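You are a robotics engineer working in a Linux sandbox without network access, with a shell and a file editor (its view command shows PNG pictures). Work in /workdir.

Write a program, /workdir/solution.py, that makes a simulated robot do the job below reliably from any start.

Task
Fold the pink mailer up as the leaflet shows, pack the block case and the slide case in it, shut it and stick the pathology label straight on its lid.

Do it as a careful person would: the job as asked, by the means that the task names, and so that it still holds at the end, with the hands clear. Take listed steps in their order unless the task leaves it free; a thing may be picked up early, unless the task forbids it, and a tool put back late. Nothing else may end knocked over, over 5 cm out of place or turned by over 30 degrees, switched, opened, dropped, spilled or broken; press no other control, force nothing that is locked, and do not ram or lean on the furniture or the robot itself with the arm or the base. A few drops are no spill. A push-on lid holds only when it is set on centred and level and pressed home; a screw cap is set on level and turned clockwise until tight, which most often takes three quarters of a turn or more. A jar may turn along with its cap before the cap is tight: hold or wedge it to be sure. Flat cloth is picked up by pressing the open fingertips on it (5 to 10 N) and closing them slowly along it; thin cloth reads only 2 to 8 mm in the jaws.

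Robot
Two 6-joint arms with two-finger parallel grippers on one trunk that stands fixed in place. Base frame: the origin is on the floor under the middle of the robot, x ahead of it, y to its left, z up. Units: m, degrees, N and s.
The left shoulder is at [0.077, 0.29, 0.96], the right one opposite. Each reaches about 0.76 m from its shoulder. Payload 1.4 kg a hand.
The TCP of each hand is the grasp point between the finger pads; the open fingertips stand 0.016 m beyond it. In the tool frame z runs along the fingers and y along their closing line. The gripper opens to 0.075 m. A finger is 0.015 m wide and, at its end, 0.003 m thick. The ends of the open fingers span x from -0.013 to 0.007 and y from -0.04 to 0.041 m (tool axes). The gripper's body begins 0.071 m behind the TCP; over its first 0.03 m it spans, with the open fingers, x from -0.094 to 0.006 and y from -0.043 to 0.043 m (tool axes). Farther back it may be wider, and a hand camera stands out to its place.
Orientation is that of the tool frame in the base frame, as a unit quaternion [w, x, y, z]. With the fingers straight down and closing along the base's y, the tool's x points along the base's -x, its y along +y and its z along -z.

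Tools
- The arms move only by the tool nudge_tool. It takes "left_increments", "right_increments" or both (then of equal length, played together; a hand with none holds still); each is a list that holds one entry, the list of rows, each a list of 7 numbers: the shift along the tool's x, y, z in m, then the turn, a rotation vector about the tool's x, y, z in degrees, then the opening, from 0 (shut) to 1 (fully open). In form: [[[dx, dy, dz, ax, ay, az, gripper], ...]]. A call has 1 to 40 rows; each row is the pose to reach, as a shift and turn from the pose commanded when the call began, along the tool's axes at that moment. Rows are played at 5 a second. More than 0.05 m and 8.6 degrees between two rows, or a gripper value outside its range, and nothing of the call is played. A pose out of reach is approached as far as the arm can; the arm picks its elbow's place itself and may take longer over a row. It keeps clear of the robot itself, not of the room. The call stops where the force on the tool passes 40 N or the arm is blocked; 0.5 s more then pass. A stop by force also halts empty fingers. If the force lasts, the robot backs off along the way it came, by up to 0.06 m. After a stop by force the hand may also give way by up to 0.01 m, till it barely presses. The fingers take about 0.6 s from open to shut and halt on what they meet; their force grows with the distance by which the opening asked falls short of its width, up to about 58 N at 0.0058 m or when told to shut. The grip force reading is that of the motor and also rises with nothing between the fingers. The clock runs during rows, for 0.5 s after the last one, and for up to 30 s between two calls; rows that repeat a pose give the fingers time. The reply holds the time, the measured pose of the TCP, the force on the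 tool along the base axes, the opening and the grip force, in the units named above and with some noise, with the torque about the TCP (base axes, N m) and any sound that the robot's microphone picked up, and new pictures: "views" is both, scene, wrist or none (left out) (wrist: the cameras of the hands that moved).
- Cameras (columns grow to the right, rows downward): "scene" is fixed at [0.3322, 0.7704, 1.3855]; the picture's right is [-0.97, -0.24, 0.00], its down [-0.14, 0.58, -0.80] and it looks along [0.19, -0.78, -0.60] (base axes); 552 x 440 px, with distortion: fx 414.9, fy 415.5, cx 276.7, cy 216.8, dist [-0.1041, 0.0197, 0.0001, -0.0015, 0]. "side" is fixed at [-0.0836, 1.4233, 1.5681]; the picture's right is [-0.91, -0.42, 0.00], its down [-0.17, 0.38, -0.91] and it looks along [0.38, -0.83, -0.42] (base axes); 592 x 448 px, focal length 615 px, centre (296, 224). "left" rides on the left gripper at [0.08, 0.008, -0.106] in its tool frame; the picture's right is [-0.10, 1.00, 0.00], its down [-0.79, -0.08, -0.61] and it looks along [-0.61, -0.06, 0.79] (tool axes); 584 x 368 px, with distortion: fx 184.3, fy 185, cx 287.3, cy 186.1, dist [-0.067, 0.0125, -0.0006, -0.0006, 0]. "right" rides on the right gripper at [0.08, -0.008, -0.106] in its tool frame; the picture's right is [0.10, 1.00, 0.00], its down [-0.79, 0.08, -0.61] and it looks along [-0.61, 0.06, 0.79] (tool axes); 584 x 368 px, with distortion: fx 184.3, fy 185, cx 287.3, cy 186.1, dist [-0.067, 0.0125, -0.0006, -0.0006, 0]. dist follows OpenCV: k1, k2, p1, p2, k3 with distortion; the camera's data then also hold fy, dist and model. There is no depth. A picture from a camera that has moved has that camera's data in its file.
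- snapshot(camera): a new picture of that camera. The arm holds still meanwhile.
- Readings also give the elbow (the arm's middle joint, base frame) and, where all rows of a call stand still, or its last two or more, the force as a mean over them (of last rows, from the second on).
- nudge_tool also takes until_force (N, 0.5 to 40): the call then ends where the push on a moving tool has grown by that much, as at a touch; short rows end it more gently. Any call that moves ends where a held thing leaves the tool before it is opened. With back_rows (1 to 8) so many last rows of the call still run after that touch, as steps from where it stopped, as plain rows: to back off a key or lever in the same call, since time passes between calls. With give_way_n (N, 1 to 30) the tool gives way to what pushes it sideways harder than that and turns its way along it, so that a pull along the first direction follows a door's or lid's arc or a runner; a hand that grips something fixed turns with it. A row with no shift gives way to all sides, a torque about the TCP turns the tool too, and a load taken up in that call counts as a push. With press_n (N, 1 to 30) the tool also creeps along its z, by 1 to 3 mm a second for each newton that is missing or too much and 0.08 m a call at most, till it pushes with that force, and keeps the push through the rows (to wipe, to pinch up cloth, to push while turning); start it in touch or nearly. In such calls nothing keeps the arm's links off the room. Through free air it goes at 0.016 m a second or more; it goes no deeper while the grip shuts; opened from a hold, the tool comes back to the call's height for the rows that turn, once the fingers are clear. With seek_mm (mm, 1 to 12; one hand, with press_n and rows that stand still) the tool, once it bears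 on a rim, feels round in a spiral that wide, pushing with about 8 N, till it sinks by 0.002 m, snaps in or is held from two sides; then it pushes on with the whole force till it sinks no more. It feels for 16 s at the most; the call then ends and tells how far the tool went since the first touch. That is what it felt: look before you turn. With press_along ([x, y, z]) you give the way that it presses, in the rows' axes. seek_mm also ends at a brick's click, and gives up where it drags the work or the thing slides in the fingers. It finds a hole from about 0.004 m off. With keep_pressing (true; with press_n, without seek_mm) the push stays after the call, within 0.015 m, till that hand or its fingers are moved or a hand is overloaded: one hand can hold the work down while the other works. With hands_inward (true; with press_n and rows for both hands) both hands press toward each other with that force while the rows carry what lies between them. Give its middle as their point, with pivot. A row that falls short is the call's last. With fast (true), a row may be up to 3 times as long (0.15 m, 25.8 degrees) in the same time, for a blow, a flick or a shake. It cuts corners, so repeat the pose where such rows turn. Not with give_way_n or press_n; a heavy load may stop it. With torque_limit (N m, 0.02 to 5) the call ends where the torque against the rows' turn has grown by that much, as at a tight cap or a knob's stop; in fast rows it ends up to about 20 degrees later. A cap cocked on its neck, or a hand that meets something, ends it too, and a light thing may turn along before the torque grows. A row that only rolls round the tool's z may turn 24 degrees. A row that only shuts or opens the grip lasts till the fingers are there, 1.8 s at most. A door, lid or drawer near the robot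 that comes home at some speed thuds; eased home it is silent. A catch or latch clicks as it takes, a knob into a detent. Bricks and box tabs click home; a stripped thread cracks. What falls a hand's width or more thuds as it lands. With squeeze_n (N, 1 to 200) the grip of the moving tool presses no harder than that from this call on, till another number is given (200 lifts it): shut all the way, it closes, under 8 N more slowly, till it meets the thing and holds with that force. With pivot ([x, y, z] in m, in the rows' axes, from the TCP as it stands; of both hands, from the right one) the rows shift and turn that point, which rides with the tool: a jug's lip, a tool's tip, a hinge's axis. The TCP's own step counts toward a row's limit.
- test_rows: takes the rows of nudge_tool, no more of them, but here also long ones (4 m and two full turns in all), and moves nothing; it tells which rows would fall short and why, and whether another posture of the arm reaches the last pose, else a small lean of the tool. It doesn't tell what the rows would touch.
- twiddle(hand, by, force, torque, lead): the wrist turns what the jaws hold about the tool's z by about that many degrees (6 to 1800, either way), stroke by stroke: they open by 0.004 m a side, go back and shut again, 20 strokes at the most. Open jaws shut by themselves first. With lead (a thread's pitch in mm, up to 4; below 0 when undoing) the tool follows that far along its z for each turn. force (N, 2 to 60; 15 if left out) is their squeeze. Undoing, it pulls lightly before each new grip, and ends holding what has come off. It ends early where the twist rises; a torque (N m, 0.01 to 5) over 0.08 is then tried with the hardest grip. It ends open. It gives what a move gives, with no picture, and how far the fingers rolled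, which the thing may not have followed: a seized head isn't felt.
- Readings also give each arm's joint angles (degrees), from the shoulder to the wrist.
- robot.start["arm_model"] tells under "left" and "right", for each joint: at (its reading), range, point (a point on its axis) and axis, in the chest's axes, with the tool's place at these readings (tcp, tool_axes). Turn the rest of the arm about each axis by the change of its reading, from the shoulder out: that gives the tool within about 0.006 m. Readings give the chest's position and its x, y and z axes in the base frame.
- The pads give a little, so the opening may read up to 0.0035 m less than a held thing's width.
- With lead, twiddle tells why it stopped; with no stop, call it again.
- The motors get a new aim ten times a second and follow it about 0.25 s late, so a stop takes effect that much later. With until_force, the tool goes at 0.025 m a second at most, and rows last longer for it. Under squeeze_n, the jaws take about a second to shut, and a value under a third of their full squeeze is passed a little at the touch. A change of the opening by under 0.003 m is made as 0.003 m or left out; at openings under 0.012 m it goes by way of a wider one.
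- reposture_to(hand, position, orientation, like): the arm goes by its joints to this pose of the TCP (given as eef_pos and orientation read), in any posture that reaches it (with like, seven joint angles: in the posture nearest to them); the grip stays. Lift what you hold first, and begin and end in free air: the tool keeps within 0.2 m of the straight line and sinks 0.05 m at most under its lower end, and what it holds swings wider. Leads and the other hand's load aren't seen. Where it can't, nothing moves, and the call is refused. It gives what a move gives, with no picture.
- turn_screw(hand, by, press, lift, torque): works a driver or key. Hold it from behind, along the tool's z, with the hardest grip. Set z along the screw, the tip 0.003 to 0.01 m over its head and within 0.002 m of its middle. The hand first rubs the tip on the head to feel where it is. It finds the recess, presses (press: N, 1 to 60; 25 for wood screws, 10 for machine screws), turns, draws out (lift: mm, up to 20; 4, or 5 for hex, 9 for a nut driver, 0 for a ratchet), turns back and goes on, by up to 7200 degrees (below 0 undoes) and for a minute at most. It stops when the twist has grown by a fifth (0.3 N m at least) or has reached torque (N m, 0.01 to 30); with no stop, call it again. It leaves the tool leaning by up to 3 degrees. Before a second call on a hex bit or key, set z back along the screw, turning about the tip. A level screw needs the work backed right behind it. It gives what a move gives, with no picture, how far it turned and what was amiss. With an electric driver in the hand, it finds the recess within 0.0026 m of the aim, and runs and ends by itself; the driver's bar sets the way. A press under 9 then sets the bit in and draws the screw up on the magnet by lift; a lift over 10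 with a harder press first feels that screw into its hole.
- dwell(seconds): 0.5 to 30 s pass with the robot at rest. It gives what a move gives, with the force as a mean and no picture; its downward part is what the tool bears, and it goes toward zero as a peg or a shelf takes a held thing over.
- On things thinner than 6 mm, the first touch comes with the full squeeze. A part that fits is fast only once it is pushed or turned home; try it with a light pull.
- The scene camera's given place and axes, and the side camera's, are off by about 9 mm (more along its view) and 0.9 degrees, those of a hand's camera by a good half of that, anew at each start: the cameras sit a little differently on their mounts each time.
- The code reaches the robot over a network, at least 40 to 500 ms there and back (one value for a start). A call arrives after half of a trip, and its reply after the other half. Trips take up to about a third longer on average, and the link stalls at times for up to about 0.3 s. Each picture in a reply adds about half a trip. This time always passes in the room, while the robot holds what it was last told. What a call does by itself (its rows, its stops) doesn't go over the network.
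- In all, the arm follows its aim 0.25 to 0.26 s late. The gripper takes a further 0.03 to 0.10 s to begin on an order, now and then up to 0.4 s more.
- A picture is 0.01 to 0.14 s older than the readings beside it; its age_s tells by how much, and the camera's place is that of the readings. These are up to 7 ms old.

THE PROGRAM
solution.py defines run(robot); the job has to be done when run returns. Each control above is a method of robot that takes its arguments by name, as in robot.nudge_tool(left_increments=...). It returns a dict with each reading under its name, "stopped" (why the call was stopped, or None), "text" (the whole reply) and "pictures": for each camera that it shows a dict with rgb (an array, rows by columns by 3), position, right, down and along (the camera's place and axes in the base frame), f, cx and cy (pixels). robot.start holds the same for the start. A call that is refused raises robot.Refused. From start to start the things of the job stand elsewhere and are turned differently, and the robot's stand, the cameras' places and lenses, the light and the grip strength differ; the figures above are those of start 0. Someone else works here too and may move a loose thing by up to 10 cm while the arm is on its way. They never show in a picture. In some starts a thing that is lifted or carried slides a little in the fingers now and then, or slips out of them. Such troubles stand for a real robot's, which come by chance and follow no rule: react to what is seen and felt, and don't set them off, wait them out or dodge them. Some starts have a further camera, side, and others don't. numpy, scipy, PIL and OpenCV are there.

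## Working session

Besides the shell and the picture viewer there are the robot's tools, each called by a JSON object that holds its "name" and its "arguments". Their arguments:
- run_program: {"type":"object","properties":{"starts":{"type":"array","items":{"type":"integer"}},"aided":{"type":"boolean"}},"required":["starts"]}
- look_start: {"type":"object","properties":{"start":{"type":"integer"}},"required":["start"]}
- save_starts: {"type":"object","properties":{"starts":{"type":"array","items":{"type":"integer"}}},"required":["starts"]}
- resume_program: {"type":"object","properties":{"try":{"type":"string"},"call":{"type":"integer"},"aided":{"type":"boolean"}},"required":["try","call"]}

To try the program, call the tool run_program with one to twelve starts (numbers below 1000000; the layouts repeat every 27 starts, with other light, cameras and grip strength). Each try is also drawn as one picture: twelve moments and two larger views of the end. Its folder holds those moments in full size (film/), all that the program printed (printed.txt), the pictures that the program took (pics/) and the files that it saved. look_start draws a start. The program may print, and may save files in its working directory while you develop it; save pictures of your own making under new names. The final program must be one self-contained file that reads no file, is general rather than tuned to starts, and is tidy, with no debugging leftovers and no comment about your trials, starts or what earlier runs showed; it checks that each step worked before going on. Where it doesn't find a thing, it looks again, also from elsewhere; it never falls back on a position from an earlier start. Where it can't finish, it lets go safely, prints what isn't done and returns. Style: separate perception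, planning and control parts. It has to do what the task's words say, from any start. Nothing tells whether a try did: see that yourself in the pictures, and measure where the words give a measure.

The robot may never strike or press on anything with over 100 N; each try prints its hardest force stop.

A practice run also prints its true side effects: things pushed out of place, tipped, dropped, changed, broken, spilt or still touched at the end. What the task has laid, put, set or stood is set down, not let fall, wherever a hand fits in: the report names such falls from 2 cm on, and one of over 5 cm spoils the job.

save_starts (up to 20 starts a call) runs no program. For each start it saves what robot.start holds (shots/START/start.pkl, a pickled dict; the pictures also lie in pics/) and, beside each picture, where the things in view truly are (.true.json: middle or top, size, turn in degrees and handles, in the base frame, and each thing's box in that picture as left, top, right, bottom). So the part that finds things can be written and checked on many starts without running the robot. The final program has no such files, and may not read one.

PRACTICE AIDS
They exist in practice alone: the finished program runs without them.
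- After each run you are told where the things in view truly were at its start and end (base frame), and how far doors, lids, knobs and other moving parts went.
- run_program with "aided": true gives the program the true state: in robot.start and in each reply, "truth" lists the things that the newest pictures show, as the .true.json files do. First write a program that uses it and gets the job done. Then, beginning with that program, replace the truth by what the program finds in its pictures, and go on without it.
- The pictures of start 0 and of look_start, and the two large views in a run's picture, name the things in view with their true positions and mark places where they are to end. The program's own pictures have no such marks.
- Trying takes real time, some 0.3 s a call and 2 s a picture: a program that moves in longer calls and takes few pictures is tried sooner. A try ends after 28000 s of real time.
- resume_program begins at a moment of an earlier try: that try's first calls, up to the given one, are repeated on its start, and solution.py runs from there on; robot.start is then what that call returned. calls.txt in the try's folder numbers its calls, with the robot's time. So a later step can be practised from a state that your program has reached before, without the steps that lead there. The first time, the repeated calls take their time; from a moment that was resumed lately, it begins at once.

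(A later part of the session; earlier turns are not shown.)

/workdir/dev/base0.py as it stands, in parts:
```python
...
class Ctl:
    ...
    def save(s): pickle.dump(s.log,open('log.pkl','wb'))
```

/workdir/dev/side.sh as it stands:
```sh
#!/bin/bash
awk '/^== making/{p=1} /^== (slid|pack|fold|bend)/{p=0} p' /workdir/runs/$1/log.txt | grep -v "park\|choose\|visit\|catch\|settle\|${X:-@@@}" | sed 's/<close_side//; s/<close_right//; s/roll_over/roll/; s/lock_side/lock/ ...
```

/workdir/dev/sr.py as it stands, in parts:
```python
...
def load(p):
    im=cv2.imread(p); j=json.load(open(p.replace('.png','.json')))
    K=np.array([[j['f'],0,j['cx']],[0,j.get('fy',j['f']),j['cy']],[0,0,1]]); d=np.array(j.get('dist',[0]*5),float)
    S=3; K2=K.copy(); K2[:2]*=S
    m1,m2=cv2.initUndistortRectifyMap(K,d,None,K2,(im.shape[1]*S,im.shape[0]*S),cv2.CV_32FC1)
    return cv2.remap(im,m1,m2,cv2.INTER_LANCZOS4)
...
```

```bash
cd /workdir && for s in 4 1 2 8 17; do echo "--- $s"; X="raise_back\|rise<" dev/side.sh 070_start$s | grep "lock\|click" | cut -c1-110 | head -22; done; sed -n '/def lock_side/,/def close_side/p' /tmp/g_job_ctx12.py
```

```text
--- 4
 354 lock R[81 0 27] e[-0 0 0] F[-3 1 1] w8.6 g35 || 
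 356 lock R[79 -2 27] e[-2 -1 0] F[-2 1 -0] w9.9 g12 || 
 358 lock R[83 -2 5] e[1 -2 -19] F[-2 -1 8] w9.9 || M(407 91|-89 t0)
 360 lock R[80 -2 25] e[-1 -2 -1] F[-0 -0 -1] w12.9 || 
 362 lock R[81 -0 26] e[-0 -0 -0] F[-1 0 0] w8.6 g26 || 
 364 lock R[82 1 26] e[0 0 -0] F[-1 0 -2] w10.9 || 
 380 lock R[82 -2 20] e[-0 0 -0] F[1 -1 2] w8.6 g32 || RFE=90
 382 lock R[82 -1 20] e[-0 0 -0] F[-3 1 -1] w12.2 g3 || 
 384 lock R[82 -1 20] e[-0 0 -0] F[-1 -0 0] w8.6 g31 || 
 386 lock R[81 -1 20] e[-1 0 0] F[-1 0 -0] w10.2 || 
 388 lock R[82 -0 21] e[-0 1 0] F[0 -1 0] w9.2 g8 || 
 390 lock R[82 -1 18] e[-0 -0 1] F[2 -3 12] w9.2 g8 || 
 392 lock R[83 -0 15] e[-0 -0 2] F[1 -5 12] w9.2 g13 || 
 394 lock R[83 -0 14] e[-0 -1 7] F[3 -6 15] w9.2 g13 || 
 396 lock R[83 1 12] e[0 -2 10] F[3 -7 17] w9.2 g14 || RT=73 RI=107
 411 lock R[114 -1 23] e[4 1 0] F[-1 2 0] w7.3 || 
 413 lock R[108 -2 22] e[-0 0 0] F[2 -1 1] w6.6 || 
 415 lock R[111 -4 21] e[1 -1 -1] F[1 -1 0] w5.0 || 
 417 lock R[105 1 25] e[-3 3 2] F[1 -1 -0] w3.3 || 
 >> 462 heard: click
--- 1
 >> 336 heard: click
 337 lock R[82 -1 30] e[-0 -0 0] F[-2 1 -0] w9.0 g17 || M(446 52|-90 t0) F=88
 >> 362 heard: click
--- 2
 309 lock R[79 4 40] e[-0 2 1] F[-0 1 0] w9.2 g11 || RI=112
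 311 lock R[80 4 35] e[1 0 0] F[0 -5 15] w9.2 g12 || 
 313 lock R[80 4 35] e[1 -0 4] F[3 -7 16] w9.2 g12 || 
 315 lock R[80 5 32] e[1 -1 6] F[3 -7 17] w9.2 g13 || 
 317 lock R[80 6 28] e[1 -1 8] F[3 -7 18] w9.2 g13 || RI=109
 319 lock R[77 4 33] e[-1 1 -4] F[-1 2 0] w8.8 g23 || 
 321 lock R[77 4 34] e[-1 1 -4] F[-1 0 -0] w8.5 g48 || 
 323 lock R[78 5 33] e[-0 2 -4] F[-4 3 0] w12.9 || 
 325 lock R[77 3 34] e[-2 0 -4] F[-1 -0 -2] w8.5 g48 || 
 340 lock R[81 1 23] e[-0 1 1] F[4 -3 0] w8.8 g21 || 
 342 lock R[85 -1 11] e[4 -1 -7] F[0 -8 27] w8.8 g21 || RT=72 RI=108 LBE=77
 344 lock L[-88 24 33] e[-1 -3 -5] F[1 1 10] w2.0 g55 R[86 -0 11] e[4 -1 -3] F[2 -9 28] w8.8 g22 || RFE=90 RT=
 346 lock R[86 -1 9] e[5 -3 0] F[2 -9 28] w8.8 g22 || RT=78 RI=102
 >> 347 heard: click
 348 lock R[85 0 8] e[4 -4 5] F[4 -10 30] w9.2 g22 || F=85
 373 lock L[-77 -6 30] e[0 -0 0] F[-1 0 -1] w8.8 g13 || LI=110
 >> 374 heard: click
 375 lock L[-76 -7 27] e[1 -2 0] F[0 -7 20] w9.5 g15 || F=87 LT=82 LI=98
--- 8
 370 lock R[82 2 32] e[0 0 0] F[-3 1 -0] w9.4 g11 || 
 >> 371 heard: click
 372 lock R[83 2 28] e[1 -1 -1] F[2 -5 14] w9.4 g11 || F=85
 >> 397 heard: click
--- 17
 373 lock R[82 2 29] e[0 0 0] F[-3 2 0] w9.4 g11 || 
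 375 lock R[83 2 24] e[0 -0 -1] F[-0 -4 14] w9.4 g13 || 
 377 lock R[82 3 20] e[0 -0 -0] F[0 -6 16] w9.4 g14 || 
 379 lock R[82 4 15] e[0 -0 -1] F[2 -5 15] w9.4 g15 || RT=83 RI=98
 381 lock R[82 6 10] e[0 -0 -0] F[1 -6 15] w9.4 g13 || 
 383 lock R[80 0 27] e[-1 -1 -1] F[-4 3 -0] w9.4 g14 || 
 385 lock R[84 1 21] e[1 -0 -4] F[1 -8 20] w9.4 g18 || 
 387 lock R[83 2 19] e[1 -1 -1] F[1 -7 19] w9.4 g18 || RT=87 RI=94
 389 lock R[83 3 15] e[1 -2 -0] F[1 -7 21] w9.4 g20 || 
 391 lock R[83 4 10] e[1 -2 -0] F[2 -8 19] w9.4 g19 || RT=90 RI=90
 393 lock R[81 1 27] e[-1 -0 -1] F[-1 3 -0] w9.4 g15 || 
 395 lock R[84 2 20] e[2 -0 -5] F[-1 -6 19] w9.0 g18 || 
 397 lock R[84 3 17] e[2 -0 -4] F[1 -5 20] w9.4 g19 || 
 399 lock R[84 4 14] e[2 -1 -2] F[2 -6 20] w9.4 g18 || RT=93 RI=88
 401 lock L[-88 20 33] e[-0 -2 -4] F[0 -1 12] w2.0 g50 R[81 -1 19] e[-0 -2 -9] F[-3 3 -4] w9.0 g19 || M(424 44
 403 lock R[85 -1 10] e[3 -3 -15] F[-1 -7 18] w9.0 g19 || 
 405 lock R[82 2 27] e[0 0 -1] F[-0 -0 -0] w9.0 g30 || 
 >> 441 heard: click
    def lock_side(self, hand, clicks):
        """Squeeze a rolled wall lightly and slide the pads down it, until its tab clicks into the slot."""
        arm, gap = self.arms[hand], 7.6
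        top = arm.tool
        down = unit(top[:3, 2] - Z)
        for wanted in (15, 15, 19, 12, 19):
            if self.arms.clicks > clicks or arm.width < 4:
                break
            self.arms.move(**{hand: [Way(arm.tool, force=NO_FORCE, rows=2), Way(gap=14.0, rows=1), Way(top, step=8),
                                     Way(gap=gap, rows=1), Way(rows=2)]})
            grip = arm.grip
            for depth in (3, 8, 13, 19) if 6 < grip < 23 else ():
                if self.arms.clicks > clicks or top[2, 3] - arm.tool[2, 3] > 14 or np.linalg.norm(arm.felt) > 31:
                    break
                self.arms.move(**{hand: [Way(shifted(top, depth * down), force=1.3 * grip * down, rows=3)]})
            gap += np.clip((grip - wanted) / 10, -1.5, 1.5)

    def close_side(self, hand):
```

```bash
cd /workdir && sed -n 243,333p src/g_job.py
```

```text
        self.let_go('right', self.arms['right'].gap + 26 * (self.mailer.angles['right outer'] > 14))
        self.look('right', {'back': 86})
        if self.mailer.angles['back'] < 75:
            raise Failure('the back wall has slipped')
        self.close_side('right')
        self.let_go('left', 18, self.turned((-10, -25, 50)))
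        self.look('left')

    def close_left(self):
        if not self.arms['right'].force.any():
            self.hold_wall('right', {None: []})
        self.close_side('left')
        for hand in HANDS:
            self.let_go(hand, 24, -80 * self.arms[hand].goal[:3, 2])
        self.look('left', {'left outer': 90, 'right outer': 90})

    def shift_box(self, hand='left'):
        """Slide the box by its front wall to where both hands reach all around it."""
        arm, target = self.arms[hand], flat_pose(*working_place(self.table, self.mailer), self.mailer.place[2, 3])
        self.hold_wall(hand, {None: []})
        end = target @ inverse(self.mailer.place) @ arm.goal
        self.make_way(hand, end)
        self.arms.move(**{hand: [Way(force=-1 * Z, rows=2), Way(end, step=12)]})
        self.mailer = Mailer(target, self.mailer.angles)
        self.let_go(hand, 26, 45 * Z)
        self.look(hand)

    def pack(self, name, hand='right'):
        """Take a case by its long sides and set it down on the box's floor."""
        arm, width = self.arms[hand], SIZES[name][1]
        home = self.mailer.place @ pose(turn(Z, -90), (*PLACES[name], CARD))

        def grip(tilt, lean):
            return reaching(turn(Z, 90) @ aim(lean, tilt), (9, 0, 13.5), PAD)

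        def best_grip(case):
            def trial(*option):
                for place, opening, rise in ((case, 16, 0), (case, 16, 50), (home, 12, 0), (home, 12, 50)):
                    tool = shifted(place @ grip(*option), rise * Z)
                    yield self.planner.room(Stance(self.arms[hand], tool, width + opening), self.mailer, None, ())

            self.planner.obstacles.pop(name, None)
            return grip(*self.planner.choose(product((0, 5, 10), (34, 30, 38)), trial, enough=8))

        self.park(OTHER[hand])
        case = self.hover(name, lambda place: shifted(best_grip(place), 45 * Z), STROKE)
        self.arms.move(**{hand: [Way(case @ best_grip(case), width + 16, step=10)]})
        self.arms.settle(hand)
        self.arms.jaws(hand, 0.0, 3, squeeze_n=25)
        held = inverse(case) @ arm.tool
        try:
            self.arms.move(hold=0, **{hand: [Way(shifted(arm.tool, 50 * Z), step=14)]})
            self.check_hold(hand, name)
            self.travel(hand, shifted(home @ held, self.turned((0, -25, 90))), 0.0, load=apply(inverse(held), block_cloud(SIZES[name])))
            self.check_hold(hand, name)
            self.glance()
            seen = fit_thing(self.eyes.take(hand), name, arm.tool @ inverse(held))
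            held = inverse(seen.place) @ arm.tool if seen.support > CLEARLY else held
            target = self.mailer.place @ pose(turn(Z, -90), (*PLACES[name], CARD)) @ held
            self.arms.move(**{hand: [Way(shifted(target, 70 * Z), step=12), Way(shifted(target, 10 * Z), step=12)]})
            self.arms.move(**{hand: [Way(target, step=5), Way(force=-2 * Z, rows=2)]})
        except Failure:
            if arm.width > width - 8:
                self.travel(hand, shifted(case @ held, 30 * Z), 0.0, then=[Way(case @ held, step=6)])
            self.let_case_go(hand, width)
            raise
        self.let_case_go(hand, width)
        self.check_packed(hand, name)

    def check_hold(self, hand, name):
        if abs(self.arms[hand].width - SIZES[name][1]) > 7:
            raise Failure(f'the {name} is not in the hand')

    def let_case_go(self, hand, width):
        self.arms.move(hold=0, options={'squeeze_n': 200}, **{hand: [
            Way(gap=width + 12, force=NO_FORCE, rows=1), Way(rows=1),
            Way(shifted(self.arms[hand].goal, self.turned((0, -12, 85))), step=14)]})

    def check_packed(self, hand, name):
        floor = self.mailer.point('floor', *PLACES[name], CARD)
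        for _ in self.visit(hand, [viewpoint(facing(hand, *view), floor, 290) for view in TOP_VIEWS]):
            if lies_in(*self.eyes.take(hand), name, self.mailer):
                return self.done.add(name)

    def start_tuck(self, hand='right'):
        """Pinch the tuck flap from the side and fold it, though not so far that it loses its spring."""
        sign, start = SIDES[hand], self.mailer.angles['tuck']

        def scene(angle, slant, end, rest=start, gap=0.0):
            strain = np.clip((angle - rest) / (end - rest), 0, 1)
            mailer = self.mailer.folded({'tuck': angle, 'lid': self.mailer.angles['lid'] - 9 * strain})
```

```bash
cd /workdir && cat src/f_skills.py
```

```text
# ----------------------------------------------------------------------------------------------
# Skills
# ----------------------------------------------------------------------------------------------

# Ways to hold a camera, each as (back, inward, spin), and for the survey with the fingertips' place.
SURVEY_VIEWS = (((0, 0, 0), (300, -130, 990)), ((15, 35, -55), (420, -70, 930)), ((10, 10, 90), (480, -250, 950)))
STUDY_VIEWS = (((0, 30, 0), (-30, -60, 70)), ((0, 10, 90), (0, -90, 70)), ((45, 10, 30), (-40, -40, 90)),
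               ((15, 15, -60), (30, -110, 80)), ((10, 40, 60), (-30, -120, 100)))
LOW_VIEWS = ((15, 25, 20), (25, 35, 45), (5, 15, 0), (15, 45, 0), (30, 10, -20), (35, 45, 20))
SIDE_VIEWS = ((40, 35, 0), (30, 50, 30), (45, 15, 0), (55, 45, 0))
TOP_VIEWS = ((5, 10, 90), (12, 20, 70), (15, 0, 0), (20, 30, 45))


class Skills:
    """What the hands and cameras can do, and what is known of the things."""

    def __init__(self, robot):
        self.arms = Arms(robot)
        self.eyes = Eyes(self.arms)
        self.planner = Planner(self.arms)
        self.mailer = Mailer(flat_pose(450, 100, SQUARE, TABLE))
        self.table = None
        self.things = {}

    def turned(self, rotation):
        return self.mailer.place[:3, :3] @ rotation

    def travel(self, hand, goal, gap, then=(), load=NO_LOAD):
        self.arms.move(**{hand: self.planner.route(hand, goal, gap, self.mailer, load) + [*then]})

    def park(self, hand):
        self.travel(hand, PARK[hand], self.arms[hand].gap)
        if self.arms[hand].adrift:
            self.arms.realign(hand)

    def make_way(self, hand, tool):
        """Park the other hand if it is idle and in the way of a pose."""
        other = self.planner.stance(OTHER[hand])
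        if not other.force.any() and min(Stance(self.arms[hand], shifted(tool, rise * Z)).room_beside(other) for rise in (0, 40)) < 20:
            self.park(OTHER[hand])

    def let_up(self, hand):
        self.arms.move(hold=0, **{hand: [Way(force=NO_FORCE, rows=2), Way(shifted(self.arms[hand].goal, 25 * Z))]})

    def let_go(self, hand, gap, away=None):
        """Ease off, open the jaws and leave, along the fingers unless told otherwise."""
        goal = self.arms[hand].goal
        ends = (backed_off(goal, 45) if away is None else shifted(goal, away), shifted(goal, 30 * Z))
        end = next((end for end in ends if joint_room(hand, end) > -3), goal)
        self.arms.move(hold=0, **{hand: [Way(force=NO_FORCE, rows=2), Way(gap=gap, rows=1), Way(rows=1), Way(end, step=14)]})

    def rise(self, hand, ways, height=30):
        """Play some ways and leave upward."""
        last = [self.arms[hand].goal, *(way.tool for way in ways if way.tool is not None)][-1]
        self.arms.move(hold=0, **{hand: [*ways, Way(shifted(last, height * Z), force=NO_FORCE)]})

    def withdraw(self):
        """Let go of whatever is touched and bring both hands to rest."""
        for hand, arm in self.arms.items():
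            if arm.force.any() or self.mailer.distance(apply(arm.tool, hand_cloud(arm.width))) < 15:
                with suppress(Failure):
                    self.let_go(hand, max(arm.gap, 20))
        for hand in (*HANDS, HANDS[0]):
            with suppress(Failure):
                self.park(hand)

    def visit(self, hand, tools):
        """Bring a hand to each of some poses that it can get to."""
        for tool in tools:
            with suppress(Failure):
                if joint_room(hand, tool) > 3:
                    self.make_way(hand, tool)
                    if self.planner.room(Stance(self.arms[hand], tool, self.arms[hand].gap), self.mailer) > 8:
                        self.travel(hand, tool, self.arms[hand].gap)
                        yield

    def pictures_from(self, views, origin):
        pictures = []
        for hand, sign in SIDES.items():
            tools = [reaching(facing(hand, *view), origin + np.multiply(tip, (1, sign, 1))) for view, tip in views]
            for _ in self.visit(hand, tools):
                pictures += self.eyes.take(hand)
            self.park(hand)
        return pictures

    def survey(self):
        """Find the blank, the free room on the table and the other things."""
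        self.withdraw()
        for origin in ((0, 40, 0), (-30, 90, -30), (30, -20, 30)):
            pictures = self.pictures_from(SURVEY_VIEWS, np.array(origin))
            blank = self.eyes.calibrate(pictures, find_mailer(pictures, self.mailer, 280, 180))
            if blank:
                self.mailer, self.survey_pictures = blank, pictures
                return self.map_table()
        raise Failure('the mailer was not found')

    def map_table(self):
        self.table = Table(self.survey_pictures)
        for name in SIZES:
            self.note(name, find_thing(self.survey_pictures, name, self.mailer.place[2, 3] + HEIGHTS[name]))

    def study(self):
        """Look at the blank closely from many sides, to learn where the fingertips truly are."""
        pictures = self.pictures_from(STUDY_VIEWS, self.mailer.place[:3, 3])
        blank = self.eyes.calibrate(pictures, self.mailer)
        if not blank:
            raise Failure('the pictures of the blank disagree')
        self.mailer = blank
        self.map_table()

    def note(self, name, place):
        if place is not None:
            self.things[name] = place
            self.planner.avoid(name, place)

    def glance(self, unsure=()):
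        """See the mailer from where the hands are. Returns whether that worked."""
        seen = track_mailer(self.eyes.take(), self.mailer, unsure)
        self.mailer = seen or self.mailer
        return seen is not None

    def look(self, hand, expected=()):
        """See where the mailer stands and whether some creases are folded as expected."""
        self.mailer = self.mailer.folded(dict(expected))
        middle = np.mean([self.mailer.point(name, *PANELS[name].outline.mean(0)) for name in ('floor', *expected)], 0)
        views, distance = (SIDE_VIEWS, 310) if self.mailer.angles['back'] > 40 else (LOW_VIEWS, 240)
        for looker in [hand] if self.arms[OTHER[hand]].force.any() else [hand, OTHER[hand]]:
            tools = [viewpoint(facing(looker, *view), middle, distance) for view in views]
            tools += [viewpoint(facing(looker, *view), middle + 30 * Z, 290) for view in LOW_VIEWS + TOP_VIEWS]
            for _ in islice(self.visit(looker, tools), 3):
                if self.glance(list(expected)):
                    return
        raise Failure('the mailer is not to be seen')

    def spot(self, name, hand='right'):
        """Look for a case or the label: from where the hand is, where it was, and then all about."""
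        z = self.mailer.place[2, 3] + HEIGHTS[name]
        targets = [place[:3, 3] for key, place in self.things.items() if key == name]
        targets += [np.array([x, y, z]) for x, y in ((500, -200), (630, -230), (450, -50), (450, -340))]
        tools = [viewpoint(facing(hand, *view), target, 250) for view in ((20, 0, 0), (10, 10, 90)) for target in targets]
        for _ in chain([None], self.visit(hand, tools)):
            place = find_thing(self.eyes.take(hand), name, z)
            if place is not None:
                self.note(name, place)
                return place
        raise Failure(f'the {name} was not found')

    def hover(self, name, above, gap, hand='right'):
        """Go to a pose that is given in a thing's frame, until it is seen to stay where it was."""
        place = self.things[name] if name in self.things else self.spot(name)
        for _ in range(3):
            self.travel(hand, place @ above(place), gap)
            before, place = place, self.spot(name)
            if apart(place @ above(place), self.arms[hand].tool)[0] < 14:
                return place
        raise Failure(f'the {name} does not stay in place')

    def fit_beside(self, hand, holders, touching, works, enough=14):
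        """An option of the other hand's work, and a stance for this hand, that leave each other room.

        works gives the scenes of that work for each of its options."""
        stances = {option: [Stance(self.arms[OTHER[hand]], *scene.way[:3]) for scene in scenes]
                   for option, scenes in works.items()}

        def trial(option, holder):
            yield self.planner.room(holder, self.mailer, Stance(self.arms[OTHER[hand]], PARK[OTHER[hand]]), touching)
            for worker, (_, mailer, touched) in zip(stances[option], works[option]):
                yield self.planner.room(worker, mailer, holder, touched)
                yield self.planner.room(holder, mailer, worker, touching)

        option, holder = self.planner.choose(product(works, holders), trial, enough)
        self.make_way(hand, holder.tool)
        return option, holder

    def approach(self, hand, tool, gap):
        """Bring a hand close to the mailer that nothing holds, and see that it still stands where it did."""
        self.travel(hand, tool, gap)
        seen = track_mailer(self.eyes.take(), self.mailer, ())
        doubt = (12 if self.mailer.angles['back'] > 70 else 7) + min(self.planner.caution, 7)
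        if seen is not None and max(apart(seen.place, self.mailer.place)) > doubt:
            self.mailer = seen
            raise Failure('the mailer has moved')

    def hold_down(self, hand, spots, force, works, backs=(0, 15, -15), enough=14):
        """Press the mailer on the table with shut fingers. Returns an option of works that leaves room."""
        sign, arm = SIDES[hand], self.arms[hand]
        holders = [Stance(self.arms[hand], reaching(self.turned(aim(back, -sign * inward, sign * spin)),
                                         apply(self.mailer.place, (*spot, CARD))), 0.0, -force * Z)
                   for spot, back, inward, spin in product(spots, backs, (30, 42, 18, 52), (0, 45, 90))]
        holders.sort(key=lambda holder: max(apart(arm.goal, holder.tool)) >= 8)
        option, holder = self.fit_beside(hand, holders, FLAT_HELD, works, enough)
        if arm.force.any():
            if max(apart(arm.goal, holder.tool)) < 8:
                self.arms.move(**{hand: [Way(force=holder.force, rows=2)]})
                return option
            self.let_up(hand)
        self.approach(hand, shifted(holder.tool, 18 * Z), 0.0)
        self.arms.move(**{hand: [Way(holder.tool, step=7), Way(force=holder.force, rows=3)]})
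        return option

    def hold_floor(self, hand, force, works, enough=14):
        return self.hold_down(hand, [(x * SIDES[hand], 24) for x in (25, 50)], force, works, enough=enough)

    def hold_wall(self, hand, works):
        """Hold the box by its front wall. Returns an option of works that leaves room."""
        sign, arm = SIDES[hand], self.arms[hand]
        holders = [self.planner.stance(hand)] if arm.force.any() else [
            Stance(self.arms[hand], self.pinch_way(self.mailer, 'front', (x * sign, -104), aim(0, -sign * inward, spin * sign)).tool,
                   0.0, -14 * Z) for x, inward, spin in product((42, 52), (30, 42, 18), (90, -90))]
        option, holder = self.fit_beside(hand, holders, ('front',), works)
        if not arm.force.any():
            self.approach(hand, shifted(holder.tool, 40 * Z), 26.0)
            self.arms.move(**{hand: [Way(holder.tool, step=10)]})
            self.arms.settle(hand)
            self.arms.move(**{hand: [Way(gap=0.0, rows=1), Way(rows=1), Way(force=holder.force, rows=2)]})
        return option

    def catch(self, hand, swing, push, angle):
        """Take a flat flap's edge on a finger's pad, from the table, and bend the flap up."""
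        arm, length, line = self.arms[hand], swing.length, swing.outward + swing.skew
        self.travel(hand, swing.tool(length + 6, 18), swing.gap, then=[
            Way(swing.tool(length + 6, 5), step=8), Way(swing.tool(length + 6, 0), force=-3 * Z, rows=3)])
        swing.foot = swing.foot + swing.tip(arm.tool)[1] * Z
        force = -3 * Z - (push + 1) * line
        self.arms.move(**{hand: [Way(swing.tool(length, 0), force=-3 * Z - 2 * line, rows=3), Way(force=force, rows=3)]})
        for _ in range(2):
            if swing.tip(arm.tool)[0] > length + 1:
                force = force + 1.5 * Z - line
                self.arms.move(**{hand: [Way(force=force, rows=3)]})
        for _ in range(2):
            if swing.tip(arm.tool)[1] > 1.3:
                force = force - 2.5 * Z
                self.arms.move(**{hand: [Way(force=force + push * line, rows=2), Way(force=force, rows=2)]})
        self.arms.move(**{hand: [swing.way(1, inward=push, load=0.3)._replace(rows=3),
                                 swing.way(6, inward=push)._replace(rows=3), swing.way(22, inward=push, step=4),
                                 swing.way((22 + angle) / 2, inward=push), swing.way(angle, inward=push)]})
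        rest = rest_angle(angle)
        return [swing.way((angle + rest) / 2, inward=push / 2, load=0.5), swing.way(rest, load=0),
                Way(swing.tool(length + 6, length * sin(rest) + 2), step=9)]

    def pinch_way(self, mailer, name, spot, rotation, force=NO_FORCE, step=8):
        return Way(reaching(self.turned(rotation), mailer.point(name, *spot), PAD), 0.0, force, step)

    def bend(self, hand, swing, depth, angle, end, stride=22):
        """Follow a fold's arc, pushing the harder the more the finger lags. Returns the angle reached."""
        arm, load = self.arms[hand], 1.0
        for _ in range(int((end - angle) / stride) + 3):
            target = min(angle + stride, end)
            self.arms.move(hold=0, **{hand: [swing.rolling(a, depth, load=load) for a in ((angle + target) / 2, target)]})
            lag = wrap(swing.bearing(arm.goal) - swing.bearing(arm.tool))
            angle, load = target - lag, np.clip(load + 0.02 * lag, 0.7, 2.6)
            if angle > end - 4:
                break
        return angle

    def push_over(self, hand, swings, hold, depth, angle, seconds):
        """Fold a raised flap to an angle, hold it there for a while, and see how far it springs back."""
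        name, rest = swings[0].name, rest_angle(angle)
        start = self.mailer.angles[name]
        swing = hold(works={swing: [swing.scene(swing.rolling(a, depth), a) for a in (angle, (angle + start) / 2, start)]
                            for swing in swings})
        behind = shifted(swing.rolling(start, depth).tool, 12 * swing.outward)
        self.travel(hand, backed_off(behind, depth + 15), 0.0, then=[
            Way(behind, step=10), swing.rolling(start, depth, load=0), swing.rolling(start + 15, depth, load=0.6)])
        self.bend(hand, swing, depth, start + 15, angle)
        self.arms.wait(seconds)
        back = [swing.rolling(a, depth, step=10, load=load)
                for a, load in zip(np.linspace(angle, rest - 6, 4)[1:], (0.6, 0.2, 0))]
        self.arms.move(**{hand: back + [Way(backed_off(back[-1].tool, 35), force=NO_FORCE)]})
        self.look(hand, {name: rest + 8})

    def follow(self, hand, ways, axes=(1, 1, 1)):
        """Play a path way by way, and after each make up for the force that was misjudged along some axes."""
        arm, extra = self.arms[hand], NO_FORCE
        for way in ways:
            self.arms.move(hold=0, **{hand: [way._replace(force=way.force + extra)]})
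            extra = np.clip(extra + 0.5 * TIP_STIFFNESS * (apply(arm.goal, TIP) - apply(arm.tool, TIP)) * axes, -4, 4)
```

```bash
cd /workdir && cat src/c_ctl.py; grep -n "packing the slide" runs/070_start17/log.txt | head -3; awk '/packing the block/{p=1} p' runs/070_start17/log.txt | cut -c1-150 | head -70
```

```text
# ----------------------------------------------------------------------------------------------
# Control
# ----------------------------------------------------------------------------------------------

# A place on a path: the tool's true pose, the gap of the jaws, the force that the tips are to
# exert, and the mm per row or the number of rows in which to get there. None keeps what was.
Way = namedtuple('Way', 'tool gap force step rows', defaults=(None, None, None, 20.0, None))
NO_FORCE = np.zeros(3)


def read_tool(reply, hand):
    w, x, y, z = reply[f'{hand}_orientation']
    return pose(Rotation.from_quat([x, y, z, w]).as_matrix(), np.multiply(reply[f'{hand}_eef_pos'], 1000))


class Arm:
    """One arm's readings, its last orders and what is known of its errors."""

    def __init__(self, hand, reply):
        self.hand = hand
        self.offsets = np.zeros(6)
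        self.read(reply)
        self.restart(read_tool(reply, hand))
        self.gap, self.adrift = self.width, False

    def read(self, reply):
        self.joints = solve(self.hand, read_tool(reply, self.hand))
        self.width = reply[f'{self.hand}_grip_width'] * 1000
        self.grip = reply[f'{self.hand}_grip_force']
        self.felt = np.array(reply[f'{self.hand}_ft_force'])

    def restart(self, command):
        self.command, self.goal, self.force, self.lead = command, self.tool, NO_FORCE, np.zeros(6)

    def correct(self, offsets):
        """Take on a better estimate of how the joints stand off their readings."""
        self.offsets = offsets
        self.goal = self.tool

    @property
    def tool(self):
        return forward(self.hand, self.joints + self.offsets)

    def expand(self, ways):
        """One (tool, gap, force) for each row."""
        rows, (tool, gap, force) = [], (self.goal, self.gap, self.force)
        for way in ways:
            end = [old if new is None else new for old, new in zip((tool, gap, force), way)]
            distance, angle = apart(tool, end[0])
            count = way.rows or max(1, int(np.ceil(max(distance / way.step, angle / 7))))
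            for share in np.arange(1, count + 1) / count:
                rows.append((blend(tool, end[0], share), gap + (end[1] - gap) * share,
                             force + (end[2] - force) * share))
            tool, gap, force = end
        return rows

    def commands(self, rows):
        """The poses to order so that the soft, sticking joints follow the rows."""
        if self.force.any():
            joints, lead = solve(self.hand, self.goal) - self.offsets, self.lead
        else:
            joints = self.joints
            lead = np.clip(solve(self.hand, self.command) - joints, -JOINT_PLAY, JOINT_PLAY)
        commands = []
        for tool, gap, force in rows:
            if joint_room(self.hand, tool) < -6:
                raise Failure(f'a pose is out of the {self.hand} arm\'s reach')
            true = solve(self.hand, tool)
            lead = np.clip(lead + 10 * (true - self.offsets - joints), -JOINT_PLAY, JOINT_PLAY)
            joints = true - self.offsets
            aim = joints + lead
            if force.any():
                aim = aim + yielding(self.hand, true, force)
            commands.append((forward(self.hand, np.clip(aim, *(JOINT_RANGE + (0.5, -0.5)).T)), gap))
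        (self.goal, self.gap, self.force), self.lead = rows[-1], lead
        return commands


class Arms(dict):
    """Moves both arms along paths."""

    def __init__(self, robot):
        super().__init__({hand: Arm(hand, robot.start) for hand in HANDS})
        self.robot = robot
        self.clicks = 0

    def take(self, reply):
        for arm in self.values():
            arm.read(reply)
        return self.listen(reply)

    def listen(self, reply):
        self.clicks += 'click' in reply['text']
        return reply

    def snapshot(self, hand):
        return self.listen(self.robot.snapshot(camera=hand))['pictures'][hand]

    def move(self, hold=1, options=None, **paths):
        plans = {hand: self[hand].expand(ways) for hand, ways in paths.items()}
        count = max(map(len, plans.values())) + hold
        plans = {hand: self[hand].commands(rows + rows[-1:] * (count - len(rows)))
                 for hand, rows in plans.items()}
        self.send([dict(zip(plans, row)) for row in zip(*plans.values())], options or {})

    def jaws(self, hand, gap, rows=2, **options):
        """Open or shut the jaws and leave the arm as it is."""
        self[hand].gap = gap
        self.send([{hand: (self[hand].command, gap)}] * rows, options)

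    def send(self, rows, options):
        """Play rows to their end. A stop makes both arms go slack, so an idle one is then ordered anew."""
        idle = {hand: (arm.command, arm.gap) for hand, arm in self.items() if hand not in rows[0]}
        for _ in range(len(rows) // 30 + 8):
            rows = self.shortened(rows)
            played, stopped = self.play(rows[:40], options)
            rows = [{**idle, **row} if stopped else row for row in rows[played:]]
            if not rows:
                return
        self.give_up('it was stopped again and again')

    def shortened(self, rows):
        """The rows, split where a step would be too long."""
        parted, last = [], {hand: self[hand].command for hand in rows[0]}
        for row in rows:
            lengths = [apart(last[hand], row[hand][0]) for hand in row]
            parts = int(max(max(distance / 48, angle / 8.4) for distance, angle in lengths)) + 1
            parted += [{hand: (blend(last[hand], tool, (part + 1) / parts), gap) for hand, (tool, gap) in row.items()}
                       for part in range(parts)]
            last = {hand: row[hand][0] for hand in row}
        return parted

    def nudge(self, rows, options):
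        increments = {f'{hand}_increments': [[
            [*map(float, to_twist(inverse(self[hand].command) @ tool) / (1000, 1000, 1000, 1, 1, 1)),
             float(np.clip(gap / STROKE, 0, 1))] for tool, gap in (row[hand] for row in rows)]] for hand in rows[0]}
        reply = self.take(self.robot.nudge_tool(**increments, **options))
        for hand, arm in self.items():
            if reply['stopped']:
                arm.command, arm.adrift = read_tool(reply, hand), True
            elif hand in rows[0]:
                arm.command = rows[-1][hand][0]
        return reply

    def play(self, rows, options):
        """Make one call. Returns how many rows are done with, and whether it was stopped.

        Card that slips off a finger stops a call, and a row that falls short ends it."""
        before = {hand: (self[hand].command, None) for hand in rows[0]}
        reply = self.nudge(rows, options)
        if reply['stopped']:
            slipped = re.search(r'row (\d+).*held thing left', reply['stopped'])
            return (int(slipped[1]) - 1, True) if slipped else self.give_up(reply['stopped'])
        misses = re.findall(r'(left|right) hand out of reach.*?row (\d+).*?short by ([\d.]+) m', reply['text'])
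        if not misses:
            return len(rows), False
        last, lacks = int(misses[0][1]), {hand: 1000 * float(metres) for hand, _, metres in misses}
        for hand, (tool, _) in rows[last - 1].items():
            start = [before, *rows][last - 1][hand][0]
            self[hand].command = blend(tool, start, min(1, lacks.get(hand, 0) / (apart(tool, start)[0] + 1e-3)))
            self[hand].adrift = True
        return (last, False) if max(lacks.values()) <= 12 else self.give_up('out of reach')

    def give_up(self, reason):
        for arm in self.values():
            arm.restart(arm.command)
        raise Failure(f'a move was cut short: {reason}')

    def realign(self, hand):
        """After a row fell short, the pose that the robot holds is known only roughly. It lies midway
        between where the sticking joints come to rest from one side and from the other."""
        arm, rests = self[hand], []
        joints = solve(hand, arm.command)
        for side in (1, -1):
            self.send([{hand: (forward(hand, joints + side * off), arm.gap)} for off in (3, 3, 2.2, 1.5, 1, 0.5, 0, 0)], {})
            rests.append(arm.joints)
        arm.command, arm.adrift = forward(hand, np.mean(rests, 0)), False

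    def settle(self, *hands, within=2.5):
        """Repeat the goal until the readings agree with it."""
        for _ in range(2):
            off = [hand for hand in hands if
                   np.linalg.norm(apply(self[hand].tool, TIP) - apply(self[hand].goal, TIP)) > within]
            if not off:
                break
            self.move(**{hand: [Way()] for hand in off})

    def wait(self, seconds):
        self.take(self.robot.dwell(seconds=seconds))


408:== packing the slide case | call 479 1027s
429:== packing the slide case | call 505 1085s
448:== packing the slide case | call 524 1122s
== packing the block case | call 449 958s
   450 travel<park L[-303 -115 174] e[-1.0 -2.4 -1.9] F[1 -2 -0] w23.8
   453 travel<park R[377 -118 176] e[-0.7 -0.9 -0.4] F[0 1 0] w23.8
   456 travel<park L[-302 -112 176] e[-0.2 -0.1 -0.2] F[-0 1 -1] w23.8
   choose 3 best_grip<hover<pack 9 [0, 34] [ 59. 297.  20. 549.  56.  40.  83.  14.   3.  29.]
   458 travel<hover R[333 105 62] e[0.3 -4.4 -0.5] F[-1 -3 -0] w74.9 || 
 THING#51 block case 0.19 [534.0 -280.4 743.4]-88.5 err[0.2 -6.0 -4.6]-0.5
   choose 3 best_grip<hover<pack 9 [5, 30] [191.  94.  20.  50.  55.   3.   9. 214. 226. 207.]
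   choose 3 best_grip<pack 9 [5, 30] [191.  94.  20.  50.  55.   3.   9. 214. 226. 207.]
   461 pack R[325 105 14] e[-2.2 -4.3 1.6] F[1 2 -0] w64.0 || 
   462 settle<pack R[327 105 14] e[0.3 -4.3 1.5] F[0 2 2] w64.0
   463 settle<pack R[324 106 13] e[-2.4 -3.9 1.2] F[1 2 2] w60.8
   466 pack R[324 107 60] e[-0.2 -0.6 -3.3] F[-0 -1 -1] w46.4 g22 || 
   468 travel<pack R[20 -28 98] e[-1.8 -4.5 -2.2] F[-1 0 -0] w46.4 g22 || 
 SEE#52 0.59 0s [424.8 38.7 -90.1] moved[0.1 1.9 0.0]-0.5 F=91 B=87 RFE=90 RBE=90 RO=89 RT=84 RI=95 LFE=90 LBE=90 LO=89 LT=87 LI=97
   true M(427 42 1|-89 t0) F=89 B=89 RFE=90 RBE=90 RO=90 RT=90 RI=89 LFE=90? LBE=90? LO=90? LT=81 LI=99? | err [3.3 -2.3 -2.2]-1.1  RI=6 RT=-6 LT=7
 HELD#53 block case 0.71 [0.0 -2.5 -0.7]0.4
   473 pack R[24 -1 21] e[0.4 -2.8 0.3] F[-1 0 0] w46.4 g22 || 
   475 pack R[26 -2 10] e[2.1 -3.5 -1.2] F[-2 -1 5] w46.4 g23 || 
   477 let_case_go<pack R[23 -10 95] e[-0.8 0.8 -0.9] F[1 -0 0] w58.5 || 
   478 travel<visit R[43 -9 160] e[0.6 -1.2 -1.2] F[-2 3 1] w58.5
 LIES#54 block case True
== packing the slide case | call 479 1027s
   480 travel<park L[-302 -118 175] e[-0.7 -1.4 -1.6] F[-0 -2 -1] w23.8
   choose 7 best_grip<hover<pack 9 [0, 30] [165.  93.  20.  50.  57.   7.   8. 279. 259.]
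   482 travel<hover R[336 38 62] e[2.9 -3.4 1.3] F[0 0 1] w74.9 || 
 THING#55 slide case 0.13 [462.7 -285.4 744.4]-88.6 err[4.2 -5.5 -3.6]-0.6
   choose 7 best_grip<hover<pack 9 [0, 30] [165.  93.  20.  50.  57.   7.   8. 279. 259.]
   choose 7 best_grip<pack 9 [0, 30] [165.  93.  20.  50.  57.   7.   8. 279. 259.]
   485 pack R[328 40 16] e[-3.1 1.4 3.1] F[0 0 1] w48.4 || 
   486 settle<pack R[330 41 16] e[-0.7 2.2 2.3] F[-0 1 1] w48.4
   487 settle<pack R[330 39 14] e[-1.1 -0.2 1.1] F[-0 -1 1] w48.4
   490 pack R[330 38 61] e[-0.4 0.1 -3.1] F[-0 -0 -1] w31.6 g25 || 
   >> 491 stopped in row 6 (right hand): the held thing left the tool; the commanded pose is now the measured one
   493 travel<pack R[-32 -31 94] e[-1.5 -4.6 -7.0] F[-2 2 0] w0.0 g39 || 
 FAILURE the slide case is not in the hand check_hold<pack
   495 let_case_go<pack R[-33 -39 181] e[-2.7 0.2 -5.0] F[1 1 -1] w44.5 || 
   496 travel<park L[-300 -116 177] e[0.7 0.8 0.5] F[-0 1 0] w23.8
   499 travel<park R[378 -118 178] e[-0.9 -3.1 1.8] F[-0 2 1] w44.5
   502 travel<park L[-301 -118 174] e[-0.4 -1.5 -2.1] F[0 -2 -1] w23.8
   503 travel<visit L[-81 -115 117] e[-1.4 -2.3 1.3] F[0 1 -0] w23.8
 SEE#56 0.63 0s [422.4 40.2 -89.3] moved[-1.5 -2.4 0.0]0.9 F=94 B=88 RFE=90 RBE=90 RO=89 RT=84 RI=95 LFE=90 LBE=90 LO=89 LT=87 LI=97
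   true M(428 44 1|-89 t0) F=89 B=89? RFE=90 RBE=90? RO=90? RT=90 RI=89? LFE=90 LBE=90 LO=90 LT=81 LI=99 | err [3.7 -5.7 -2.2]-0.3  F=5 RT=-6 LT=7
== packing the slide case | call 505 1085s
   506 travel<park L[-302 -110 176] e[-0.8 0.0 0.2] F[0 -1 -1] w23.8
   choose 6 best_grip<hover<pack 9 [0, 30] [167.  90.  20.  50.  57.   6.   8. 281. 261.]
   508 travel<hover R[335 35 57] e[1.8 -1.3 -0.9] F[-0 -2 0] w74.9 || 
 THING#57 slide case 0.07 [467.6 -291.1 742.6]-115.7 err[1.6 -5.3 -5.4]0.3
   choose 6 best_grip<hover<pack 9 [0, 30] [167.  90.  20.  50.  57.   6.   8. 281. 261.]
   choose 6 best_grip<pack 9 [0, 30] [167.  90.  20.  50.  57.   6.   8. 281. 261.]
   511 pack R[338 45 22] e[-0.0 6.9 10.4] F[0 1 0] w48.4 || 
   512 settle<pack R[338 40 13] e[-0.3 1.8 1.9] F[1 0 1] w48.4
   513 settle<pack R[339 39 13] e[1.4 1.1 1.4] F[1 -1 2] w48.4
   516 pack R[340 38 62] e[0.9 -0.4 -1.1] F[0 -1 -2] w17.5 g25 || 
 FAILURE the slide case is not in the hand check_hold<pack
   518 let_case_go<pack R[339 30 147] e[0.0 2.9 -1.0] F[-1 0 -0] w44.5 || 
   519 travel<park L[-301 -108 179] e[0.2 2.2 2.3] F[-1 1 1] w23.8
   520 travel<park R[377 -119 177] e[-1.1 -0.4 1.0] F[1 2 1] w44.5
   521 travel<park L[-303 -109 177] e[-1.9 1.1 0.5] F[1 1 1] w23.8
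   522 travel<visit L[-83 -112 118] e[-1.8 -1.1 2.6] F[0 3 1] w23.8
 SEE#58 0.60 0s [422.7 38.8 -89.3] moved[1.3 0.3 0.0]-0.1 F=95 B=88 RFE=90 RBE=90 RO=89 RT=84 RI=95 LFE=90 LBE=90 LO=89 LT=87 LI=97
   true M(428 44 1|-89 t0) F=89 B=89? RFE=90 RBE=90? RO=90? RT=90 RI=89? LFE=90 LBE=90 LO=90 LT=81 LI=99 | err [5.1 -5.3 -2.2]-0.3  F=5 RT=-6 LT=7
== packing the slide case | call 524 1122s
   525 travel<park L[-304 -110 174] e[-1.4 1.0 -1.9] F[0 -3 -2] w23.8
   choose 6 best_grip<hover<pack 9 [0, 30] [168.  91.  20.  50.  57.   6.   8. 280. 260.]
   527 travel<hover R[337 36 55] e[0.3 -2.1 -1.7] F[-1 -2 0] w74.9 || 
 THING#59 slide case 0.60 NONE
   529 travel<visit R[329 18 126] e[-1.4 1.5 2.2] F[1 2 -1] w74.9
 THING#60 slide case 0.36 NONE
   531 travel<visit R[235 47 128] e[-4.3 -3.6 0.3] F[1 -2 -0] w74.9
```

```bash
cd /workdir && ls runs/070_start17/pics | sed -n '/^4[89]/p;/^5[0-2]/p' | tr '\n' ' '; sed -n 1,60p dev/lib.py | grep "^def"; grep -n "def route" -A42 src/e_plan.py
```

```text
488_scene.json 488_scene.png 489_right.json 489_right.png 491_scene.json 491_scene.png 496_scene.json 496_scene.png 498_scene.json 498_scene.png 499_left.json 499_left.png 500_right.json 500_right.png 501_right.json 501_right.png 503_scene.json 503_scene.png 505_scene.json 505_scene.png 507_scene.json 507_scene.png 509_right.json 509_right.png 512_scene.json 512_scene.png 513_right.json 513_right.png 515_scene.json 515_scene.png 520_scene.json 520_scene.png 523_scene.json 523_scene.png 525_scene.json 525_scene.png def truth_of(s): return {t['name']:t for c in ('side','scene','left','right') if os.path.exists(f'/workdir/shots/{s}/pics/000_{c}.true.json') for t in json.load(open(f'/workdir/shots/{s}/pics/000_{c}.true.json'))['things']}
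def tpose(t,z=None): return flat_pose(t['centre'][0]*1e3,t['centre'][1]*1e3,t['yaw'],t['centre'][2]*1e3-t['size'][2]*500 if z is None else z)
def draw(pic,faces,colour=pink,radius=2,zoom=1):
def montage(ims,nc=3,name='a'):
def load_look(run,i):
def true_thing(d,name): return tpose(d['truth']['pathology label' if name=='label' else name])
def scatter(x,y,v,lo,hi,xo=(),yo=(),title='',W=480,H=400):
312:    def route(self, hand, goal, gap, mailer, load=NO_LOAD):
313-        """Ways from where the hand is to a goal, around whatever stands between."""
314-        arm = self.arms[hand]
315-        if joint_room(hand, goal) < -6:
316-            raise Failure(f'a place is out of the {hand} arm\'s reach')
317-        wide = max(gap, arm.gap, arm.width)
318-
319-        def raised(tool, rise):
320-            for back in (0, 30, 60, 100):
321-                above = shifted(tool, rise * Z + back * unit((shoulder(hand) - tool[:3, 3]) * (1, 1, 0)))
322-                if joint_room(hand, above) > 0:
323-                    return [above]
324-            return []
325-
326-        detours = [[]] + [raised(arm.goal, first) + middle + raised(goal, second)
327-                          for middle in ([], [PARK[hand]])
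328-                          for first, second in ((40, 40), (0, 90), (90, 0), (90, 90), (160, 160))]
329-        detours += [[backed_off(arm.goal, 60), *detour] for detour in detours[:5]
330-                    if joint_room(hand, backed_off(arm.goal, 60)) > 0]
331-        other = self.stance(OTHER[hand])
332-
333-        def room_at(tool):
334-            return self.room(Stance(self.arms[hand], tool, wide, load=load), mailer, other)
335-
336-        enough = min(14, room_at(arm.goal) - 1, room_at(goal) - 1)
337-        best = (-np.inf, None)
338-        for detour in detours:
339-            stops = [arm.goal, *detour, goal]
340-            tools = [tool for a, b in zip(stops, stops[1:]) for tool in self.joint_line(hand, a, b)]
341-            room = min(map(room_at, tools))
342-            if room > best[0]:
343-                best = (room, tools)
344-            if room >= enough:
345-                break
346-        if best[0] < min(enough, 2):
347-            raise Failure(f'no free way for the {hand} hand')
348-        return [Way(tool, gap, NO_FORCE, rows=1) for tool in best[1]]
349-
350-
```

```bash
cd /workdir && sed -n '486,530p' runs/070_start17/calls.txt | cut -c1-90 | awk 'NR%1==0' | grep -n snapshot | head -20; ls runs/070_start17/pics | grep png | sed -n '/^5[1-6]/p' | tr '\n' ' '; python3 - <<'E'
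import json
for t in json.load(open('/workdir/shots/17/pics/000_scene.true.json'))['things']:
    if 'mailer' not in t['name']: print(t)
E
```

```text
5:490 1045.9 s snapshot
8:493 1059.0 s snapshot
10:495 1062.6 s snapshot
19:504 1085.5 s snapshot
20:505 1086.3 s snapshot
23:508 1095.7 s snapshot
24:509 1096.5 s snapshot
26:511 1099.9 s snapshot
31:516 1108.1 s snapshot
33:518 1111.7 s snapshot
38:523 1122.7 s snapshot
39:524 1123.5 s snapshot
42:527 1132.0 s snapshot
43:528 1132.8 s snapshot
45:530 1137.0 s snapshot
512_scene.png 513_right.png 515_scene.png 520_scene.png 523_scene.png 525_scene.png 534_left.png 535_right.png 538_scene.png 539_right.png 541_scene.png 546_scene.png 548_scene.png 553_left.png 554_right.png 557_scene.png 558_right.png 560_right.png 562_right.png 565_right.png 567_right.png 569_right.png {'name': 'block case', 'centre': [0.54, -0.28, 0.758], 'size': [0.072, 0.046, 0.02], 'yaw': -88.0, 'tilt': 0, 'foot_top_z': [0.748, 0.768], 'box': [272, 182, 295, 206]}
{'name': 'slide case', 'centre': [0.468, -0.281, 0.757], 'size': [0.084, 0.032, 0.018], 'yaw': -88.0, 'tilt': 0, 'foot_top_z': [0.748, 0.766], 'box': [302, 186, 320, 212]}
{'name': 'pathology label', 'centre': [0.641, -0.277, 0.823], 'size': [0.06, 0.085, 0.0], 'yaw': -88.0, 'tilt': 0, 'foot_top_z': [0.822, 0.824], 'box': [226, 161, 264, 177]}
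```

```bash
cd /workdir && python3 - <<'E'
from PIL import Image
d='runs/070_start17/pics/'
ims=[]
for n in ('513_right','539_right','558_right','560_right'):
    ims.append(Image.open(d+n+'.png').convert('RGB'))
W,H=ims[0].size
sc=[Image.open(d+n+'_scene.png').convert('RGB').crop((240,140,386,232)).resize((W//2*1,H//2*1),Image.LANCZOS) for n in ('538','541','546','548')]
m=Image.new('RGB',(2*W,2*H+H//2))
for i,im in enumerate(ims): m.paste(im,((i%2)*W,(i//2)*H))
for i,im in enumerate(sc): m.paste(im,(i*W//2,2*H))
m.save('v/a.png')
E
```

```text
(no output)
```

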